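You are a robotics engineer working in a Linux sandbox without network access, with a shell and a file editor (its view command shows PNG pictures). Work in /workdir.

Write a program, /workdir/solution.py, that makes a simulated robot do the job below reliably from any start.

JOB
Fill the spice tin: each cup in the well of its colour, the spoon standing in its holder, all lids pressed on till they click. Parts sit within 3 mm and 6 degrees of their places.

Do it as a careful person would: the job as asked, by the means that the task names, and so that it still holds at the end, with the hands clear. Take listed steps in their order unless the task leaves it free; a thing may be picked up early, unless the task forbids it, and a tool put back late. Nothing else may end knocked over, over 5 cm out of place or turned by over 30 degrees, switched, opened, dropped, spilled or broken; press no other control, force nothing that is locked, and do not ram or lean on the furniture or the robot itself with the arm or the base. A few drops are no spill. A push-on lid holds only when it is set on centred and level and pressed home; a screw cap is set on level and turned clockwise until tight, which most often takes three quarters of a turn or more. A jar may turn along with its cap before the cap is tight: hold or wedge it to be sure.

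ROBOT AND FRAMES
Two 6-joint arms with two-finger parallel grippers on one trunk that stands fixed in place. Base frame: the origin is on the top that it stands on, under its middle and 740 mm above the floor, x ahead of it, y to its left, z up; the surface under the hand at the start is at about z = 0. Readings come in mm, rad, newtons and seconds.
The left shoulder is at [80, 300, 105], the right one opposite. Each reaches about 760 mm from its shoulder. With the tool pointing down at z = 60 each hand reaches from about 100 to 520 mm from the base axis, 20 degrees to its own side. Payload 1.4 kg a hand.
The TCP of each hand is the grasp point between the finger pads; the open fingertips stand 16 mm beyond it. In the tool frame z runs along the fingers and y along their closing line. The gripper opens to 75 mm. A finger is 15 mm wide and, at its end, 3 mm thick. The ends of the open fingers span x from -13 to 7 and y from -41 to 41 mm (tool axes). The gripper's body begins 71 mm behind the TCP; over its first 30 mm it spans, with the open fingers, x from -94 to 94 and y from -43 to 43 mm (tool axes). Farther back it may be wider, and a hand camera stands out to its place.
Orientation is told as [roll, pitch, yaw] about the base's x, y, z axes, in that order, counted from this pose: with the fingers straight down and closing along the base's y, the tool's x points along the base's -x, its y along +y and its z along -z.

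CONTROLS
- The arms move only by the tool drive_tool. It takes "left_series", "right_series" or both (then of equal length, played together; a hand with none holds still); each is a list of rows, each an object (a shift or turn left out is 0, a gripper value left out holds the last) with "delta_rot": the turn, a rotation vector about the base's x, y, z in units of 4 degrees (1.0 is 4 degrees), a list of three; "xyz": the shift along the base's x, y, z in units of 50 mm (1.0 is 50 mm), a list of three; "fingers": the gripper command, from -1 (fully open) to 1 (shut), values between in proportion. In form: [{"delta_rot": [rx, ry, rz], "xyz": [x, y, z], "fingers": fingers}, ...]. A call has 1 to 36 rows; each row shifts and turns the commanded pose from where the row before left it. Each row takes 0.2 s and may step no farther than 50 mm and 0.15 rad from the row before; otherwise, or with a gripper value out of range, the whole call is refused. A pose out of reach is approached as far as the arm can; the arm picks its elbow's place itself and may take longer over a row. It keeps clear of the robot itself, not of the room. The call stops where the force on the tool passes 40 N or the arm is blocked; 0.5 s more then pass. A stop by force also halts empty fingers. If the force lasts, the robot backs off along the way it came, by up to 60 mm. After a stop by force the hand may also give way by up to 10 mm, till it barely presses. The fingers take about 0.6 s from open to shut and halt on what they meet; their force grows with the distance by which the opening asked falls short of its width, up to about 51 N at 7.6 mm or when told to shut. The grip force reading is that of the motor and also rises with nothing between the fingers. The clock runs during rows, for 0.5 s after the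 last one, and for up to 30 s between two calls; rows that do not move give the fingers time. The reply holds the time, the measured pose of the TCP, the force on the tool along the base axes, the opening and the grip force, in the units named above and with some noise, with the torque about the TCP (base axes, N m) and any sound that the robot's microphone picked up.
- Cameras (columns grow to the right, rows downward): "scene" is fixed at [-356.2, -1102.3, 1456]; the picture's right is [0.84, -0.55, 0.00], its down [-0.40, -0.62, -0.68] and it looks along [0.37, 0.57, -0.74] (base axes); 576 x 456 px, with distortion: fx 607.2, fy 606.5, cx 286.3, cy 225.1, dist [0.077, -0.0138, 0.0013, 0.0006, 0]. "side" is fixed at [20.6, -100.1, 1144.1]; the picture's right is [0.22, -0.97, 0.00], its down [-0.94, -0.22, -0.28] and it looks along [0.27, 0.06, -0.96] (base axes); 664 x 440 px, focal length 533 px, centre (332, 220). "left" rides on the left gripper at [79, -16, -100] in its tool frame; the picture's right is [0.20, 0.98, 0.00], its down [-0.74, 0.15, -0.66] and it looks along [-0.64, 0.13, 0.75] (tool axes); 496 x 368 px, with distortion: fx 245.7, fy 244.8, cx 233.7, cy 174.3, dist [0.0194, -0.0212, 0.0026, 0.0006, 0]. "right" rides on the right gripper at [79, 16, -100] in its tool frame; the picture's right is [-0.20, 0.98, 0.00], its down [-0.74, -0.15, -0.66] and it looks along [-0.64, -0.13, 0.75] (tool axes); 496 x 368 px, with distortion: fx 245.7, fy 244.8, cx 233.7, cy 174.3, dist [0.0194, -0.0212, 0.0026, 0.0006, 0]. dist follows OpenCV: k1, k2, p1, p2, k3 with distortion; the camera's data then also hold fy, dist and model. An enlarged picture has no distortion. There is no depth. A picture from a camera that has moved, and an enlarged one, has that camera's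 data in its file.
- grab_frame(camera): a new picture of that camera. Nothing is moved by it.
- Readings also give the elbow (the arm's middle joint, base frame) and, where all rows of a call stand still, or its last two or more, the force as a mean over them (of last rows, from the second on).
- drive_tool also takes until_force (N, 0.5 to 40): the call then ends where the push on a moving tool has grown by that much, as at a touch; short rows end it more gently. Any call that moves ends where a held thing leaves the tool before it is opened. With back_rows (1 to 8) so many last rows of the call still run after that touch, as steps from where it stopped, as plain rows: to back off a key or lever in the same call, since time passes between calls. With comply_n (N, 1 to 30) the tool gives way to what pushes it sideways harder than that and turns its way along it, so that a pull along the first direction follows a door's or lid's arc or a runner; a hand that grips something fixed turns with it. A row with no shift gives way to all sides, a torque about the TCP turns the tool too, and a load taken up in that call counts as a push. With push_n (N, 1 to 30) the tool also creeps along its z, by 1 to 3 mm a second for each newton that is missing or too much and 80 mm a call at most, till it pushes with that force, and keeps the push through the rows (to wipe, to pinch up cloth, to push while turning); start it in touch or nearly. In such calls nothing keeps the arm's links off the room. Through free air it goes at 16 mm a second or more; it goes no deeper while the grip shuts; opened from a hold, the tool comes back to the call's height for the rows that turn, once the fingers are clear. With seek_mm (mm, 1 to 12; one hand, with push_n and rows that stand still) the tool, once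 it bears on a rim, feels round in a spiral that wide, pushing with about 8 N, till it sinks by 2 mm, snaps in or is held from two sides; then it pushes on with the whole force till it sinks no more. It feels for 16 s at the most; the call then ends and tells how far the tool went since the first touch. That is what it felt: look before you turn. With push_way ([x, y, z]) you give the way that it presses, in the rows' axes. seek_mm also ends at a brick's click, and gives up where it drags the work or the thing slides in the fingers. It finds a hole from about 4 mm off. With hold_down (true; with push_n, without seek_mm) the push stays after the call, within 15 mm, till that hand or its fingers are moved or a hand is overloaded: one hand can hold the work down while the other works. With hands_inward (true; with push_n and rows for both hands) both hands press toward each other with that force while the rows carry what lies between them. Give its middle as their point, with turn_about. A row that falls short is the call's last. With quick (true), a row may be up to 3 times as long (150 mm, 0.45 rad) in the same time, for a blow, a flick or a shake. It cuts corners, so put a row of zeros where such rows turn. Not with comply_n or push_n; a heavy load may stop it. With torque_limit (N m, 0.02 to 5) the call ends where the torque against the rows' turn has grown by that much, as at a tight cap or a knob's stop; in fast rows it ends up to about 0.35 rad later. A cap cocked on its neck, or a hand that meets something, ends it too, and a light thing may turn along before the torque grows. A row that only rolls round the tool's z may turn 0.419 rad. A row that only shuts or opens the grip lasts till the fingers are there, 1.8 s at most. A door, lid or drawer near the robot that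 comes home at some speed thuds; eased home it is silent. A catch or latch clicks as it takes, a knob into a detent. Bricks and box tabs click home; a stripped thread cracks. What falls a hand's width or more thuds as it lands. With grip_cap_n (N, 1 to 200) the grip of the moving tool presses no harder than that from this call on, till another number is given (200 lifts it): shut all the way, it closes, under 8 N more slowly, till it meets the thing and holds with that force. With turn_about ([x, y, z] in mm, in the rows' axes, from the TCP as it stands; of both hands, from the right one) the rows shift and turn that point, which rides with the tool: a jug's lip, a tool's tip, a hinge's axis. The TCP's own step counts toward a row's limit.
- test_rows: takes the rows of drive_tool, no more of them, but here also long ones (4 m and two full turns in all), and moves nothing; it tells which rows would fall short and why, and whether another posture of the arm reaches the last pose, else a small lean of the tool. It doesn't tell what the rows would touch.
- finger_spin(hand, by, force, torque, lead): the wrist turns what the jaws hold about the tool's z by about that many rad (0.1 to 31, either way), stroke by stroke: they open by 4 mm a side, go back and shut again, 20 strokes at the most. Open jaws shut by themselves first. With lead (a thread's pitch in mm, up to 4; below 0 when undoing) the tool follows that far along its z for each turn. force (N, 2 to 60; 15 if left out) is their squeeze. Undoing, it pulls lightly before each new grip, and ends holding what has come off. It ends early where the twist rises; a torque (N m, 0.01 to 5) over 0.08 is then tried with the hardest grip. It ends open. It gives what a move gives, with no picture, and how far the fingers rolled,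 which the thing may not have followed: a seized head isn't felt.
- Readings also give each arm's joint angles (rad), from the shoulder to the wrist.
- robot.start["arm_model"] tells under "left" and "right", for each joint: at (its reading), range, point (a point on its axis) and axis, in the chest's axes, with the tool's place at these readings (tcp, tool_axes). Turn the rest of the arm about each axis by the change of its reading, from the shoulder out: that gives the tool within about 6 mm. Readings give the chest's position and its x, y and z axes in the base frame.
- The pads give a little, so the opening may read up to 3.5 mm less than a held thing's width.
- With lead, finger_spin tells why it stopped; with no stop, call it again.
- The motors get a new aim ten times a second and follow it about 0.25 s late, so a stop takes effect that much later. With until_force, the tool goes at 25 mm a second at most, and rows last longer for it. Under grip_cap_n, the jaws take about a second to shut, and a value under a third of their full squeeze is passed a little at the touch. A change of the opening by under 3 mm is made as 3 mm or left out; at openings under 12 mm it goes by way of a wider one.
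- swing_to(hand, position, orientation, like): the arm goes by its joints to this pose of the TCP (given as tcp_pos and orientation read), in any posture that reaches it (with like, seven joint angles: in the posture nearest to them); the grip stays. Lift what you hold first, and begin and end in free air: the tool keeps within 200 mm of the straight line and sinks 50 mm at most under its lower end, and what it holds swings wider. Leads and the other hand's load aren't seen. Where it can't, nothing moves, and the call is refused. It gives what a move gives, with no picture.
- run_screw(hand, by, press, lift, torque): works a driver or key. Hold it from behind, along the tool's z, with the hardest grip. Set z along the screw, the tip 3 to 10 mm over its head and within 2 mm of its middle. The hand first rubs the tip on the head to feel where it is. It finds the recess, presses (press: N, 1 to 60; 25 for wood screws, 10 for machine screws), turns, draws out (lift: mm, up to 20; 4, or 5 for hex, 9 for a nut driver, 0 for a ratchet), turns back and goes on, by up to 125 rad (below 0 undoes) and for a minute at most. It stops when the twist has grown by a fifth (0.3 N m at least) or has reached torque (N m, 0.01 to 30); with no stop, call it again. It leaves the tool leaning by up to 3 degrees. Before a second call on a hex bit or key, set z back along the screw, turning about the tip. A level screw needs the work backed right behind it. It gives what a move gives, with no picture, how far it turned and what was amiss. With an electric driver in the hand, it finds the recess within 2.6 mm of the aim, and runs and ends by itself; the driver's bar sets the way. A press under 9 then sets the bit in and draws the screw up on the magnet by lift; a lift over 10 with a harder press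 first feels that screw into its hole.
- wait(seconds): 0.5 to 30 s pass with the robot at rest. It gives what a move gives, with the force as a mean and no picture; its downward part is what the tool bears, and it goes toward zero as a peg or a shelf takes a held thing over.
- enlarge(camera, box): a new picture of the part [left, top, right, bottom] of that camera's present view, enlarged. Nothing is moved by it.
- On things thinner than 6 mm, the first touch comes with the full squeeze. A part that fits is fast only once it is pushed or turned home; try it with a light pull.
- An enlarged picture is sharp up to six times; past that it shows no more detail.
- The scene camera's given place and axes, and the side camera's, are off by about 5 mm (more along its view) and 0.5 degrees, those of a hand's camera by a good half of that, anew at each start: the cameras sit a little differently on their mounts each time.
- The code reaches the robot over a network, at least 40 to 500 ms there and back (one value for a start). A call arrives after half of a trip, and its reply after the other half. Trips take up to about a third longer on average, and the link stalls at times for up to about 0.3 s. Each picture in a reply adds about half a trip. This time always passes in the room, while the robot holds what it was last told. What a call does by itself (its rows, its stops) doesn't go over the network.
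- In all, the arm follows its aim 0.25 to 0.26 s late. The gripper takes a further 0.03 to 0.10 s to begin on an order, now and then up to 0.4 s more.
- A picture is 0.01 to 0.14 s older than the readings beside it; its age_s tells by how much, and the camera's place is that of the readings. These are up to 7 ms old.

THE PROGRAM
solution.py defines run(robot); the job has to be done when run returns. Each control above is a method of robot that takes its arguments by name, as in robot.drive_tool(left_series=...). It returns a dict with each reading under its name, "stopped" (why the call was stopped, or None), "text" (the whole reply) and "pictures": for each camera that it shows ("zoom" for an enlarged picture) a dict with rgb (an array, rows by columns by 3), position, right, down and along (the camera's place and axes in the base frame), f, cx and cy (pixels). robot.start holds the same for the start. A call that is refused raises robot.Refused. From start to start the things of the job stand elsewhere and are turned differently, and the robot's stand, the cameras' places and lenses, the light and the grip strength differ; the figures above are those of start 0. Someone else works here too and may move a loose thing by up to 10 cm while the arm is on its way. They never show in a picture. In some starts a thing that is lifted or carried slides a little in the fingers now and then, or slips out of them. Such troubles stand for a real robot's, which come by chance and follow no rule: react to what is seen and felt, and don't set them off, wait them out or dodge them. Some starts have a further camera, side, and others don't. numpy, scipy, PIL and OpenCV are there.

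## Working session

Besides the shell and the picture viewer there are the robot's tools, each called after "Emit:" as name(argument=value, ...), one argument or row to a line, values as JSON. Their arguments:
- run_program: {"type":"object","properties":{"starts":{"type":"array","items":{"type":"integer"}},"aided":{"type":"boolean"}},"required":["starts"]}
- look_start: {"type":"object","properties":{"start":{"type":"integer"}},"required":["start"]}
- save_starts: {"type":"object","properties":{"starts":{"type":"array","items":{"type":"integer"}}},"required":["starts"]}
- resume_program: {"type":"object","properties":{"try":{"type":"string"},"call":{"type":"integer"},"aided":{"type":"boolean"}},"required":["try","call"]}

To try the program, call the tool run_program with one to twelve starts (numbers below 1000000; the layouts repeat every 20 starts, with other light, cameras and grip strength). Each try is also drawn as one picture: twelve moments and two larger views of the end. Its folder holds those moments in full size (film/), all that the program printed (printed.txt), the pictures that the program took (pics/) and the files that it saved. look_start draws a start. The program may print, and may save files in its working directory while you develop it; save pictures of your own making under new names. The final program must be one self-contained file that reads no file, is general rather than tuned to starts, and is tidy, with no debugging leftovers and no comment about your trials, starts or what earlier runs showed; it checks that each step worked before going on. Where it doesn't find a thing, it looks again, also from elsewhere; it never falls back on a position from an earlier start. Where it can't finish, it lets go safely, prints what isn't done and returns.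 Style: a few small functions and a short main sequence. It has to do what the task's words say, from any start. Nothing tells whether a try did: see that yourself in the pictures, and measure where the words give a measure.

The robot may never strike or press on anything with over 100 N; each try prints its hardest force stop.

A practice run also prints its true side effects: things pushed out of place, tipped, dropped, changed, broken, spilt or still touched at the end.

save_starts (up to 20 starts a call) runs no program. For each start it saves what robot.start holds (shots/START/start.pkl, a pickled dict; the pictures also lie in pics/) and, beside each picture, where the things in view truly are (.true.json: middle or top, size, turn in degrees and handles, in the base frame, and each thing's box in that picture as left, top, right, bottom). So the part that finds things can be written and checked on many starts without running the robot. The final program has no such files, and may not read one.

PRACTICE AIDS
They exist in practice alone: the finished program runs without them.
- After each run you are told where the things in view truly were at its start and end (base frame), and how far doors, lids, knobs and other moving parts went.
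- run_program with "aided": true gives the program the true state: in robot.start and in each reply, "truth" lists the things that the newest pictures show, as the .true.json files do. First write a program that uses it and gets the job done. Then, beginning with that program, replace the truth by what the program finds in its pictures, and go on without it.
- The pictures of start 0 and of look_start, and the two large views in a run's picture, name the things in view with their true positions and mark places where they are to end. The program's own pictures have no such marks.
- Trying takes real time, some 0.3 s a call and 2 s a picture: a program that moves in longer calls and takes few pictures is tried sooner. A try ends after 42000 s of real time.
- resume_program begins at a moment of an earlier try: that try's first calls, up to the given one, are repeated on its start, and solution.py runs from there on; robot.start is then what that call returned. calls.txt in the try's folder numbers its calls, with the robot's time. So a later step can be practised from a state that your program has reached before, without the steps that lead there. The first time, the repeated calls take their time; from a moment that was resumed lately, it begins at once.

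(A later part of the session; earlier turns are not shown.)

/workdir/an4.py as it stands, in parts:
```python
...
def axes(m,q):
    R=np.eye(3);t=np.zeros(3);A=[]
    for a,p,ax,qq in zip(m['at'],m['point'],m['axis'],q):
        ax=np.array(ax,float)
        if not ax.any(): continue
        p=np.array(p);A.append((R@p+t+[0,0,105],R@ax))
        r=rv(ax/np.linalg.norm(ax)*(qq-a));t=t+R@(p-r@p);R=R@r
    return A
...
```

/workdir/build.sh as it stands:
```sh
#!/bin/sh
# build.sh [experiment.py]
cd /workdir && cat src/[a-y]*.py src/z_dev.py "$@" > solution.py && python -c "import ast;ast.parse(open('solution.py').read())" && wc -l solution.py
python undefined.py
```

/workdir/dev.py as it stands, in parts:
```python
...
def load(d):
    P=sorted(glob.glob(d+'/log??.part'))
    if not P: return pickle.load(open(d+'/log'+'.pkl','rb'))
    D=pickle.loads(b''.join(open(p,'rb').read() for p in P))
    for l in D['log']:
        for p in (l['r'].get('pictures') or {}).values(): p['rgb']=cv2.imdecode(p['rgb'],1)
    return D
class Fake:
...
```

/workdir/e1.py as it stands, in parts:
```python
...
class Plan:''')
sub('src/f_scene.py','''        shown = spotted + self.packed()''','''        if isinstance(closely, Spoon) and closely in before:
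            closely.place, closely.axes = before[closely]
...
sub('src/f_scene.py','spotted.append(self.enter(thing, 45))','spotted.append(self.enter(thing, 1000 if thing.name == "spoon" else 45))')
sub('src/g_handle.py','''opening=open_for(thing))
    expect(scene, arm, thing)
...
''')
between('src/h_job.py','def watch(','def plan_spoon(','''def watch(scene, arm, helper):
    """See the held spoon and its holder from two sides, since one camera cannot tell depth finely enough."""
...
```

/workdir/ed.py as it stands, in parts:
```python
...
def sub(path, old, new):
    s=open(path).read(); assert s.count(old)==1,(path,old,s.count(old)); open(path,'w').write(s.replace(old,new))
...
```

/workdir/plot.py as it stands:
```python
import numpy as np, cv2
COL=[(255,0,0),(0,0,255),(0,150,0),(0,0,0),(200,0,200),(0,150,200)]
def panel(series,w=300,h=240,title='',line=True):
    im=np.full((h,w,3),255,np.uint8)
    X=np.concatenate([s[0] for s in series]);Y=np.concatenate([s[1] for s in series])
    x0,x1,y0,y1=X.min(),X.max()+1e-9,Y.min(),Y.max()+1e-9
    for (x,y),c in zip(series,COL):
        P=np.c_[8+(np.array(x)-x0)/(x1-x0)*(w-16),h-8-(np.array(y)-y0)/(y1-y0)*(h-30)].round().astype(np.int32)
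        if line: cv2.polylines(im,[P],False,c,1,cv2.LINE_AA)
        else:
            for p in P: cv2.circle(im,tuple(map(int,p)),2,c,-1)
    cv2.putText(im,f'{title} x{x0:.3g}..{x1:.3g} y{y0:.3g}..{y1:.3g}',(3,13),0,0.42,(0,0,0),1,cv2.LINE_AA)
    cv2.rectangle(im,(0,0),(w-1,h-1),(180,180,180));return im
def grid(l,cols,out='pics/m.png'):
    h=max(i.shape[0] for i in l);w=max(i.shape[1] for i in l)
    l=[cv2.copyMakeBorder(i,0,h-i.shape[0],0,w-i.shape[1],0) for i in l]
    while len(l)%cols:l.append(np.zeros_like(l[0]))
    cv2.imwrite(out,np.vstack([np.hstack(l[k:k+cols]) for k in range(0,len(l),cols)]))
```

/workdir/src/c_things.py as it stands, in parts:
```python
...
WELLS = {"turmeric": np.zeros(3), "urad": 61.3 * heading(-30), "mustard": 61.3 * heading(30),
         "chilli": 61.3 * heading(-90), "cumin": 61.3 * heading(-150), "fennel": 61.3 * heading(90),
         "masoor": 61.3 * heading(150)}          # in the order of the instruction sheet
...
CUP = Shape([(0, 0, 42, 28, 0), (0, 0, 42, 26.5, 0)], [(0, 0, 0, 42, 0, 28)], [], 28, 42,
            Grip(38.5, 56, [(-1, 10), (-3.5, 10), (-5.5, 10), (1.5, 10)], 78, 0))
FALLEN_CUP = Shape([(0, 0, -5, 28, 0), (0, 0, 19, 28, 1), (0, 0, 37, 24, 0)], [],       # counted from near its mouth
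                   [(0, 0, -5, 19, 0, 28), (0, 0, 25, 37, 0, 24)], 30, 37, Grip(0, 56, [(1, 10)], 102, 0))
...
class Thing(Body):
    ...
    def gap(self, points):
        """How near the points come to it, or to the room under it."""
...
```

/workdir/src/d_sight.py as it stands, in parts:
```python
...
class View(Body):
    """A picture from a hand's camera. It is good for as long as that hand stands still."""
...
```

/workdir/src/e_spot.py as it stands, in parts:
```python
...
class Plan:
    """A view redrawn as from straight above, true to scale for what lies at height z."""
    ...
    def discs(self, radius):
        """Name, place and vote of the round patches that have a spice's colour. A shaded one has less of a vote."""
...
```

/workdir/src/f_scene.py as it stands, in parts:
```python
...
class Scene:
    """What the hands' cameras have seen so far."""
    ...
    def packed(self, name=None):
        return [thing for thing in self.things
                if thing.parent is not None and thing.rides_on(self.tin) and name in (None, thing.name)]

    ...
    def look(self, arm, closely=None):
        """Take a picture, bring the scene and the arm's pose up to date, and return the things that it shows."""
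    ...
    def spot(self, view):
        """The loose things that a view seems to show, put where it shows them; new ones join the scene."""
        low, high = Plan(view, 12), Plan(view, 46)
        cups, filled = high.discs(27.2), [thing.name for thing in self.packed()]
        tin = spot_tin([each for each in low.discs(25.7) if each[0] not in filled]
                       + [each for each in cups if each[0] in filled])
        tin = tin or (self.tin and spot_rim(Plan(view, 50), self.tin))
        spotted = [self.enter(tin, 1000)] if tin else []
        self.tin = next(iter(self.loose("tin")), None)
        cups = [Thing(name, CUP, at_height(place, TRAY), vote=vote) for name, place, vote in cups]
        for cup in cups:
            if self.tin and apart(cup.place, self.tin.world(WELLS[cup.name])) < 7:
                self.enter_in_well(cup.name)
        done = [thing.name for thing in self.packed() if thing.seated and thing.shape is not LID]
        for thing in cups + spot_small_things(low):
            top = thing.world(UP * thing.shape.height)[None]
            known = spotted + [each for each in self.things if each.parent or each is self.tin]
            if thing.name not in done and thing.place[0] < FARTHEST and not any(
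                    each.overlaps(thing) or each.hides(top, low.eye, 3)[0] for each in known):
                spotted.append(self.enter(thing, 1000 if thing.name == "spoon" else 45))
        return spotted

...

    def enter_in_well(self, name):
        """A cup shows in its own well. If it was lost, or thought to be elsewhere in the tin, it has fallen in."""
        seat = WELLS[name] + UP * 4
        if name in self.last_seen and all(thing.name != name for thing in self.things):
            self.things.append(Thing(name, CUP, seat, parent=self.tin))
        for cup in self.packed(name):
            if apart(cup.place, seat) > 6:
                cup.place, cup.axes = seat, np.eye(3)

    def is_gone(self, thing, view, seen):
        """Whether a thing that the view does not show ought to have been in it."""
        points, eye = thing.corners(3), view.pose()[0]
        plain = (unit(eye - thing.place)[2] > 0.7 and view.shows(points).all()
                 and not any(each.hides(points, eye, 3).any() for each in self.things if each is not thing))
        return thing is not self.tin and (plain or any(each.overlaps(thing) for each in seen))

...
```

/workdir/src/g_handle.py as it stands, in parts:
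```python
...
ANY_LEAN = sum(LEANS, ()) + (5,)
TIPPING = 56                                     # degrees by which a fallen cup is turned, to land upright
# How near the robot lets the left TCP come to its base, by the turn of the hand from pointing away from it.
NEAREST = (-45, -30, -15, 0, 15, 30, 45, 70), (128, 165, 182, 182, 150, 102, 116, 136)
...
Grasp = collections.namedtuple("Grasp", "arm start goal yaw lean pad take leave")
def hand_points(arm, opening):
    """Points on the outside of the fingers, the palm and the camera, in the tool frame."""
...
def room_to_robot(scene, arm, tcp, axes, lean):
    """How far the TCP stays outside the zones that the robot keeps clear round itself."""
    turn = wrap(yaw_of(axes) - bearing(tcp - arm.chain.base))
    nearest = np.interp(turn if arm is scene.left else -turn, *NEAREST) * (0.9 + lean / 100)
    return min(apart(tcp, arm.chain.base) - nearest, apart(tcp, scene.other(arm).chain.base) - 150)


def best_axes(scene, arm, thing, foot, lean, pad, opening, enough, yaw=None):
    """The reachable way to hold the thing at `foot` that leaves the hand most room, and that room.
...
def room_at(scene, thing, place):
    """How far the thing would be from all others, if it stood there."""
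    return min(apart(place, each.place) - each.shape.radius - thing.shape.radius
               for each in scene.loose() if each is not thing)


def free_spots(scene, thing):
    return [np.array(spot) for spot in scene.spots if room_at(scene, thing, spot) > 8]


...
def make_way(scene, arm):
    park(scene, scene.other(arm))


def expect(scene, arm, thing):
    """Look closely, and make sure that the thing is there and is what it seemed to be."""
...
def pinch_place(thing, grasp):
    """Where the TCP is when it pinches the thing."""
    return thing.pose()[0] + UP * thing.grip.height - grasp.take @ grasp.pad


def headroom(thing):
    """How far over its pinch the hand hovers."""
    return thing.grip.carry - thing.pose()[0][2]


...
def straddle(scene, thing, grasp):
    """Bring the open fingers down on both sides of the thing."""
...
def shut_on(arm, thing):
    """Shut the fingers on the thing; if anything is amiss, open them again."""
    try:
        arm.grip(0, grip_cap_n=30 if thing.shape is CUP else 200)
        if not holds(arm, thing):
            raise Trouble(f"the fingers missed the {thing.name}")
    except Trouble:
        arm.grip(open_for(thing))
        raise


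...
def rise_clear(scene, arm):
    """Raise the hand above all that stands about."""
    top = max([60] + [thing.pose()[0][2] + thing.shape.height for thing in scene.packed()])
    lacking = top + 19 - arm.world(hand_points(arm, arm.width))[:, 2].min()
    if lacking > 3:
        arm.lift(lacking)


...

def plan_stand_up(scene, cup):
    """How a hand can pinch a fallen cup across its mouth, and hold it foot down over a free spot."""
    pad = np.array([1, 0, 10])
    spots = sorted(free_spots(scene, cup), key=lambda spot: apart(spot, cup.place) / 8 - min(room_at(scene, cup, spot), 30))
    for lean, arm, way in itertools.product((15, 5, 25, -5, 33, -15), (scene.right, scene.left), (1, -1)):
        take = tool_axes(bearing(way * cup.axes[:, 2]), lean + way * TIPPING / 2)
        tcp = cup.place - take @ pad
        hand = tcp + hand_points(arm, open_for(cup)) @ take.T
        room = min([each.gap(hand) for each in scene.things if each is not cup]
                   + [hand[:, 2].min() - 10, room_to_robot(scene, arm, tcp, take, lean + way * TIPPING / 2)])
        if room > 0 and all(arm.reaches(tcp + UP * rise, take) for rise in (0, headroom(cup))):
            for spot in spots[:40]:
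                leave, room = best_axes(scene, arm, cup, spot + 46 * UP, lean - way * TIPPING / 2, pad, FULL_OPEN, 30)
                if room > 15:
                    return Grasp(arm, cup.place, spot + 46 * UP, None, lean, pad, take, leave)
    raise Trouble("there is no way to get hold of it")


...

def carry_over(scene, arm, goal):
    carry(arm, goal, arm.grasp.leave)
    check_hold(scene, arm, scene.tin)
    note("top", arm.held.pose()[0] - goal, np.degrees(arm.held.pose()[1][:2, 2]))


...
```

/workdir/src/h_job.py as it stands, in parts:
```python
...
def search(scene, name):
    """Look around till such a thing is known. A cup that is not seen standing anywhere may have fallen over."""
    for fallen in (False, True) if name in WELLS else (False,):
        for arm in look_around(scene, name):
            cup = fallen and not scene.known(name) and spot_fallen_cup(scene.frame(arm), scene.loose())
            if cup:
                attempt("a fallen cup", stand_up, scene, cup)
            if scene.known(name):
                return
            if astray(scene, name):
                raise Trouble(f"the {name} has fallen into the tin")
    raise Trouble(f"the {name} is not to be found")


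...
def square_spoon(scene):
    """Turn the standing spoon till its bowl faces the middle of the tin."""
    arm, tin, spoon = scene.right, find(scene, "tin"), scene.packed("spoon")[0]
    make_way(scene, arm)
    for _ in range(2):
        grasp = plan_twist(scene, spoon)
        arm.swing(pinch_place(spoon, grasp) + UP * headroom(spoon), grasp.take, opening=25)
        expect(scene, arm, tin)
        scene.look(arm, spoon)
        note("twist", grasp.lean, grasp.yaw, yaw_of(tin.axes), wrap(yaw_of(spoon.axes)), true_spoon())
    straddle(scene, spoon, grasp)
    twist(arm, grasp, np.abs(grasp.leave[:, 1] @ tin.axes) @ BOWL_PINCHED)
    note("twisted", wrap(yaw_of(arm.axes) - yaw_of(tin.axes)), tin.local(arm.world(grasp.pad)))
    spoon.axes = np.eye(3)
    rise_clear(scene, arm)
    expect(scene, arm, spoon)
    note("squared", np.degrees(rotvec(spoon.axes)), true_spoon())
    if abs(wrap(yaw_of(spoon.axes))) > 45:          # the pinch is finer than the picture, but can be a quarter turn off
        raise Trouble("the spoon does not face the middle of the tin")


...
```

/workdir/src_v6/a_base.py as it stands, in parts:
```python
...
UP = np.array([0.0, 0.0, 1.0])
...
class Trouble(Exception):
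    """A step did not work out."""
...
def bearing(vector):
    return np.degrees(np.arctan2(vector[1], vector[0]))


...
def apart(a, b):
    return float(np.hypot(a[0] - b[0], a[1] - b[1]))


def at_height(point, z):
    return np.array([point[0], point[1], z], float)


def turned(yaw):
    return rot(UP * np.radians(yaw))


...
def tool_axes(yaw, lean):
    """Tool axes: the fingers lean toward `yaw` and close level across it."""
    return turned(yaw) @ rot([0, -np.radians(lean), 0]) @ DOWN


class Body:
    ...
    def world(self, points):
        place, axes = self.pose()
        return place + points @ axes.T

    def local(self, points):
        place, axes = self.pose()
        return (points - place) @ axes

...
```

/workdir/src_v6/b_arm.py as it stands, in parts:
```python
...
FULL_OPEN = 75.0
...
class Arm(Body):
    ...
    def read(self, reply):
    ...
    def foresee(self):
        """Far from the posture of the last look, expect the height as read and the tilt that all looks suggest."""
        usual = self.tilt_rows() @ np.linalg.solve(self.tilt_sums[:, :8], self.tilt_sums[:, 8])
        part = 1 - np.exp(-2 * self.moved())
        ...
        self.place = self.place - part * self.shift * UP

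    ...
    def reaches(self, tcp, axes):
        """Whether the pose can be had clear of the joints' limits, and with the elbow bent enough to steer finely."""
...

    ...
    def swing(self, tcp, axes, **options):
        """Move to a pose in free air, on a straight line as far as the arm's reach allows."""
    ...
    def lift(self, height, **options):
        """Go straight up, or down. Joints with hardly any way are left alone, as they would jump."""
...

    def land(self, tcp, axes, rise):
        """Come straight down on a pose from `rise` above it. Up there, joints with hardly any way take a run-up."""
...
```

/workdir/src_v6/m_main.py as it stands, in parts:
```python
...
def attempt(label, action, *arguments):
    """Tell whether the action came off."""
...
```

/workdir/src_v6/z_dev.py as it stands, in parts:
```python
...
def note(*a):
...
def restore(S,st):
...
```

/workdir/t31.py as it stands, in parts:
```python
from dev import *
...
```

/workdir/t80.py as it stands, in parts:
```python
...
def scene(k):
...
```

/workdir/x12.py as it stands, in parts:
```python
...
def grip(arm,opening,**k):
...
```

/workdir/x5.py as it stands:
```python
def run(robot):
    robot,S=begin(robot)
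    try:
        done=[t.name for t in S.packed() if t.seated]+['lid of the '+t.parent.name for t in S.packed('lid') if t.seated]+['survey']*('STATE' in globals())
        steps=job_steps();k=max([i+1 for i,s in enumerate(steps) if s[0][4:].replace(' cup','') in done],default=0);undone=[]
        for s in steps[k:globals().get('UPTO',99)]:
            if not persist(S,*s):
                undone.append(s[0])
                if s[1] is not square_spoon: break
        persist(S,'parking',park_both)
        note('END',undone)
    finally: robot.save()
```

View /workdir/pics/m.jpg

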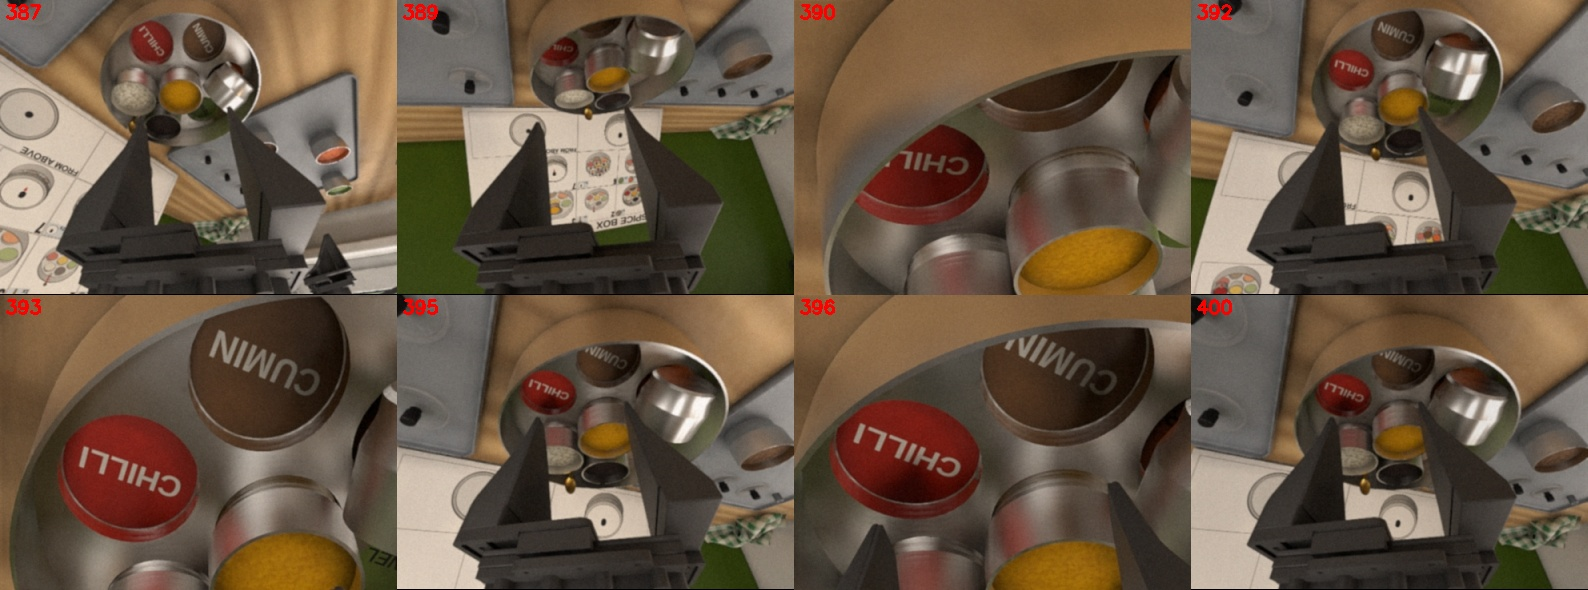

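```bash
cd /workdir && python - <<'E'
from ed import sub
p='src/g_handle.py';s=open(p).read()
a=s.index('def plan_stand_up');b=s.index('def carry_over')
s=s[:a]+s[b:]
s=s.rstrip('\n')+'''


# ---------------------------------------------------------------- a cup that has fallen over

def plan_stand_up(scene, cup):
    """How a hand can pinch the cup across its mouth and, with its lean changed by 56 degrees, set it on a free spot."""
    def awkward(spot):
        return apart(spot, cup.place) / 8 - min(room_at(scene, cup, spot), 30)

    pad, goals = np.array([1, 0, 10]), [spot + 46 * UP for spot in sorted(free_spots(scene, cup), key=awkward)[:40]]
    for middle, arm, way in itertools.product((15, 5, 25, -5, 33, -15), (scene.right, scene.left), (1, -1)):
        lean, last_lean = middle + 28 * way, middle - 28 * way
        take = tool_axes(bearing(way * cup.axes[:, 2]), lean)
        tcp = cup.place - take @ pad
        hand = tcp + hand_points(arm, FULL_OPEN) @ take.T
        space = min([each.gap(hand) for each in scene.things if each is not cup]
                    + [hand[:, 2].min() - 10, room_to_robot(scene, arm, tcp, take, lean)])
        if space > 0 and all(arm.reaches(tcp + UP * rise, take) for rise in (0, headroom(cup))):
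            for goal in goals:
                leave, room = best_axes(scene, arm, cup, goal, last_lean, pad, FULL_OPEN, 30)
                if room > 15:
                    return Grasp(arm, cup.place, goal, None, lean, pad, take, leave)
    raise Trouble("there is no way to get hold of it")


def pinch_fallen(scene, cup):
    """Come over the cup, look at it again and pinch it; return the grasp. It is part of the scene only till then."""
    scene.things.append(cup)
    try:
        for _ in range(2):
            grasp = plan_stand_up(scene, cup)
            make_way(scene, grasp.arm)
            grasp.arm.swing(pinch_place(cup, grasp) + UP * headroom(cup), grasp.take, opening=FULL_OPEN)
            expect(scene, grasp.arm, cup)
            note("fallen", grasp.arm.side, cup.place, cup.axes[:, 2], cup.proof, grasp.lean, grasp.goal)
        straddle(scene, cup, grasp)
        shut_on(grasp.arm, cup)
        return grasp
    finally:
        scene.things = [thing for thing in scene.things if thing is not cup]


def stand_up(scene, cup):
    """Lift the cup, and tip it so far that it lands on its foot when it is let go."""
    cup.place = at_height(cup.place, 30)
    grasp = pinch_fallen(scene, cup)
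    arm, tcp, rise = grasp.arm, grasp.goal - grasp.leave @ grasp.pad, cup.grip.carry - grasp.goal[2]
    try:
        arm.lift(headroom(cup))
        arm.swing(tcp + UP * rise, grasp.leave)
        arm.land(tcp, grasp.leave, rise)
    finally:
        arm.grip(FULL_OPEN)
    arm.lift(rise)
    scene.last_seen[cup.name] = grasp.goal
    scene.look(arm)


'''
s=s.replace('''    scene.last_seen[cup.name] = grasp.goal
''','')
s=s.replace('''TIPPING = 56                                     # degrees by which a fallen cup is turned, to land upright
''','')
s=s.replace('30 if thing.shape is CUP else 200','30 if thing.shape in (CUP, FALLEN_CUP) else 200')
open(p,'w').write(s)
sub('src/h_job.py','''            if cup:
                attempt("a fallen cup", stand_up, scene, cup)
''','''            if cup and not attempt("a fallen cup", stand_up, scene, cup):
                rise_clear(scene, scene.left)
                rise_clear(scene, scene.right)
''')
p='src/f_scene.py'
sub(p,'''        for cup in cups:
            if self.tin and apart(cup.place, self.tin.world(WELLS[cup.name])) < 7:
                self.enter_in_well(cup.name)
''','''        for cup, well in itertools.product(cups, WELLS.values()):
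            if self.tin and apart(cup.place, self.tin.world(well)) < 7:
                self.enter_in_well(cup.name, well + UP * 4)
''')
s=open(p).read();a=s.index('    def enter_in_well');b=s.index('    def is_gone')
s=s[:a]+'''    def enter_in_well(self, name, seat):
        """A cup shows in a well. If it was lost, or thought to be elsewhere in the tin, it has fallen in there."""
        if any(cup.shape is CUP and apart(cup.place, seat) < 6 for cup in self.packed()):
            return
        if name in self.last_seen and all(thing.name != name for thing in self.things):
            self.things.append(Thing(name, CUP, seat, parent=self.tin))
        for cup in self.packed(name):
            if not cup.seated:
                cup.place, cup.axes = seat, np.eye(3)

'''+s[b:]
open(p,'w').write(s)
E
python t80.py; awk 'length>120{print FILENAME": "FNR}' src/[a-y]*.py; python - <<'E'
from dev import *
for run in('036_start60','036_start61','036_start64','036_start73'):
    L=load('runs/'+run)['log'];seen=set()
    for i,l in enumerate(L):
        T=l['r'].get('truth') or [];tin=[t for t in T if t['name']=='round spice tin']
        if l['name']!='grab_frame' or not tin: continue
        c,A=np.array(tin[0]['centre']),turned(tin[0]['yaw']+90)
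        for t in T:
            n=t['name'][:-4]
            if n in WELLS and t['centre'][2]<34 and apart(t['centre'],c)<90 and t['tilt']<30 and apart((t['centre']-c)@A,WELLS[n])>6 and n not in seen:
                seen.add(n);print(run,i+1,n,((t['centre']-c)@A).round(),t['tilt'],[(u[0],u[3] if not isinstance(u[3],tuple) else 'held') for u in l['state']['things'] if u[3] is not None])
E
```

```text
Counter({-13: 17, 43: 13, None: 10, -3: 8, 5: 3, -23: 2, 23: 1, 33: 1, 13: 1}) 0.8 0.0
src/h_job.py: 185
036_start60 357 mustard [-35.  49.   8.] 0 [('mustard', 'held'), ('turmeric', 0), ('spoon', 0)]
```

```bash
cd /workdir && sed -i 's/          # the pinch is finer than the picture, but can be a quarter turn off/          # the pinch is finer than the picture, but may flip the bowl/' src/h_job.py && python - <<'E'
from dev import *
L=load('runs/036_start60')['log'];last=None
for i,l in enumerate(L):
    T=l['r'].get('truth') or [];tin=[t for t in T if t['name']=='round spice tin']
    if l['name']!='grab_frame' or not tin or i<340: continue
    c,A=np.array(tin[0]['centre']),turned(tin[0]['yaw']+90)
    for t in T:
        if t['name']=='mustard cup':
            k=(tuple(t['centre']),[(u[3] if not isinstance(u[3],tuple) else 'held') for u in l['state']['things'] if u[0]=='mustard'])
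            if k!=last: print(i+1,((t['centre']-c)@A).round(),t['tilt'],k[1],[u[1].round() for u in l['state']['things'] if u[0]=='mustard'])
            last=k
E
```

```text
342 [-268.  128.    0.] 0 [None] [array([236.,  97.,   4.])]
349 [-267.  129.    0.] 0 ['held'] [array([10., -0., 37.])]
352 [-266.  128.   69.] 1 ['held'] [array([10., -0., 37.])]
357 [-35.  49.   8.] 0 ['held'] [array([10., -0., 37.])]
361 [-35.  49.   8.] 0 [0] [array([30., 38., 82.])]
366 [-35.  49.   8.] 0 [] []
663 [-35.  49.   8.] 0 [None] [array([ 74., 145.,   4.])]
692 [-6. 62.  6.] 19 [None] [array([ 74., 145.,   4.])]
698 [-1. 62.  5.] 13 [None] [array([ 74., 145.,   4.])]
702 [ 1. 60.  0.] 0 [None] [array([ 74., 145.,   4.])]
717 [ 1. 62.  0.] 0 [None] [array([ 74., 145.,   4.])]
738 [-1. 62.  0.] 0 [None] [array([ 74., 145.,   4.])]
759 [ 2. 61.  0.] 0 [None] [array([ 74., 145.,   4.])]
787 [ 0. 62.  0.] 0 [None] [array([ 74., 145.,   4.])]
```

```bash
cd /workdir && cat > t82.py <<'E'
from t31 import *
from multiprocessing import Pool
def one(run):
    d=load('runs/'+run);S=Scene(Fake(d['start']));out=[];n=0;good=0
    for i,l in enumerate(d['log']):
        if 'left_tcp_pos' in l['r']:
            for a in(S.left,S.right): a.read(l['r'])
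        if not l['state'] or i<140: continue
        restore(S,l['state'])
        if not S.tin or S.packed('lid'): continue
        a=getattr(S,l['kw']['camera']);a.foresee()
        if apart(a.place,S.tin.place)>220 or a.held: continue
        v=View(a,l['r']['pictures'][a.side]);n+=1
        for name,place,vote in Plan(v,46).discs(27.2):
            if apart(place,S.tin.place)<70:
                T=[t for t in l['r']['truth'] if t['name'].endswith(' cup') and apart(t['centre'],place)<28]
                if not T or T[0]['name']!=name+' cup': out.append((i+1,name,T and T[0]['name'],S.tin.local(place)[:2].round().tolist()))
                else:
                    good+=1
                    if run=='036_start60' and name=='mustard' and i<660: out.append((i+1,'ok',S.tin.local(place)[:2].round().tolist()))
    return run,n,good,out
with Pool(2) as p:
    for r in p.map(one,['036_start60']+[f'055_start{k}' for k in(422,430,431,432,433,434,435,436)],1): print(*r[:3],r[3][:10])
E
time python t82.py
```

```text
multiprocessing.pool.RemoteTraceback: 
"""
Traceback (most recent call last):
  File "/workdir/t82.py", line 11, in one
    a=getattr(S,l['kw']['camera']);a.foresee()
AttributeError: 'Scene' object has no attribute 'scene'
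"""

The above exception was the direct cause of the following exception:

Traceback (most recent call last):
  File "/workdir/t82.py", line 23, in <module>
    for r in p.map(one,['036_start60']+[f'055_start{k}' for k in(422,430,431,432,433,434,435,436)],1): print(*r[:3],r[3][:10])
             ~~~~~^^^^^^^^^^^^^^^^^^^^^^^^^^^^^^^^^^^^^^^^^^^^^^^^^^^^^^^^^^^^^^^^^^^^^^^^^^^^^^^^^^^
AttributeError: 'Scene' object has no attribute 'scene'

real	0m15.651s
user	0m27.948s
sys	0m1.670s
```

```bash
cd /workdir && sed -i "s/if not l\['state'\] or i<140: continue/if not l['state'] or i<140 or l['kw']['camera'] not in('left','right'): continue/" t82.py && time python t82.py
```

```text
036_start60 82 44 [(147, 'masoor', [], [-66.0, 22.0]), (152, 'mustard', [], [16.0, 19.0]), (261, 'turmeric', [], [-23.0, -15.0]), (263, 'turmeric', [], [-26.0, -23.0]), (265, 'masoor', [], [-67.0, 7.0]), (268, 'turmeric', [], [-38.0, 28.0]), (275, 'turmeric', [], [-25.0, -2.0]), (275, 'chilli', [], [-30.0, -59.0]), (287, 'turmeric', [], [-3.0, -48.0]), (287, 'masoor', [], [-61.0, -24.0])]
055_start422 17 47 [(377, 'masoor', [], [-46.0, 1.0])]
055_start430 25 79 [(215, 'fennel', [], [-10.0, 45.0])]
055_start431 17 47 [(231, 'chilli', [], [-16.0, -51.0]), (328, 'masoor', [], [-47.0, 3.0])]
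055_start432 46 126 [(152, 'turmeric', [], [-47.0, -13.0]), (242, 'mustard', [], [34.0, 38.0]), (293, 'fennel', [], [-48.0, 47.0])]
055_start433 19 46 [(256, 'chilli', [], [-17.0, -51.0]), (287, 'fennel', [], [-12.0, 44.0])]
055_start434 37 56 [(151, 'turmeric', [], [-46.0, 34.0]), (155, 'turmeric', [], [-37.0, -10.0]), (158, 'turmeric', [], [-30.0, -15.0]), (158, 'fennel', [], [-35.0, 48.0]), (246, 'chilli', [], [-18.0, -49.0]), (311, 'fennel', [], [-39.0, 44.0]), (406, 'fennel', [], [-44.0, 39.0])]
055_start435 55 68 [(162, 'mustard', [], [7.0, 19.0]), (261, 'chilli', [], [-21.0, -48.0]), (395, 'fennel', [], [-31.0, 36.0])]
055_start436 15 52 [(344, 'masoor', [], [-48.0, 1.0])]
real	0m16.891s
user	0m31.479s
sys	0m1.194s
```

```bash
cd /workdir && ./build.sh x5.py && awk 'length>120{print FILENAME": "FNR}' src/[a-y]*.py
```

```text
1785 solution.py
src/h_job.py: 185
```

```bash
cd /workdir && sed -i 's/          # the pinch is finer than the picture, but may flip the bowl/          # the pinch sets it finely, but may have flipped it/' src/h_job.py && ./build.sh x5.py && awk 'length>120{print FILENAME": "FNR}' src/[a-y]*.py
```

```text
1785 solution.py
src/h_job.py: 185
```

```bash
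cd /workdir && sed -n 185p src/h_job.py
```

```text
    note("watch", np.array(list(support.values())) * 100, arm.shift, [bool(tip_shows_wrongly(spoon, tin, view)) for view in brass])
```

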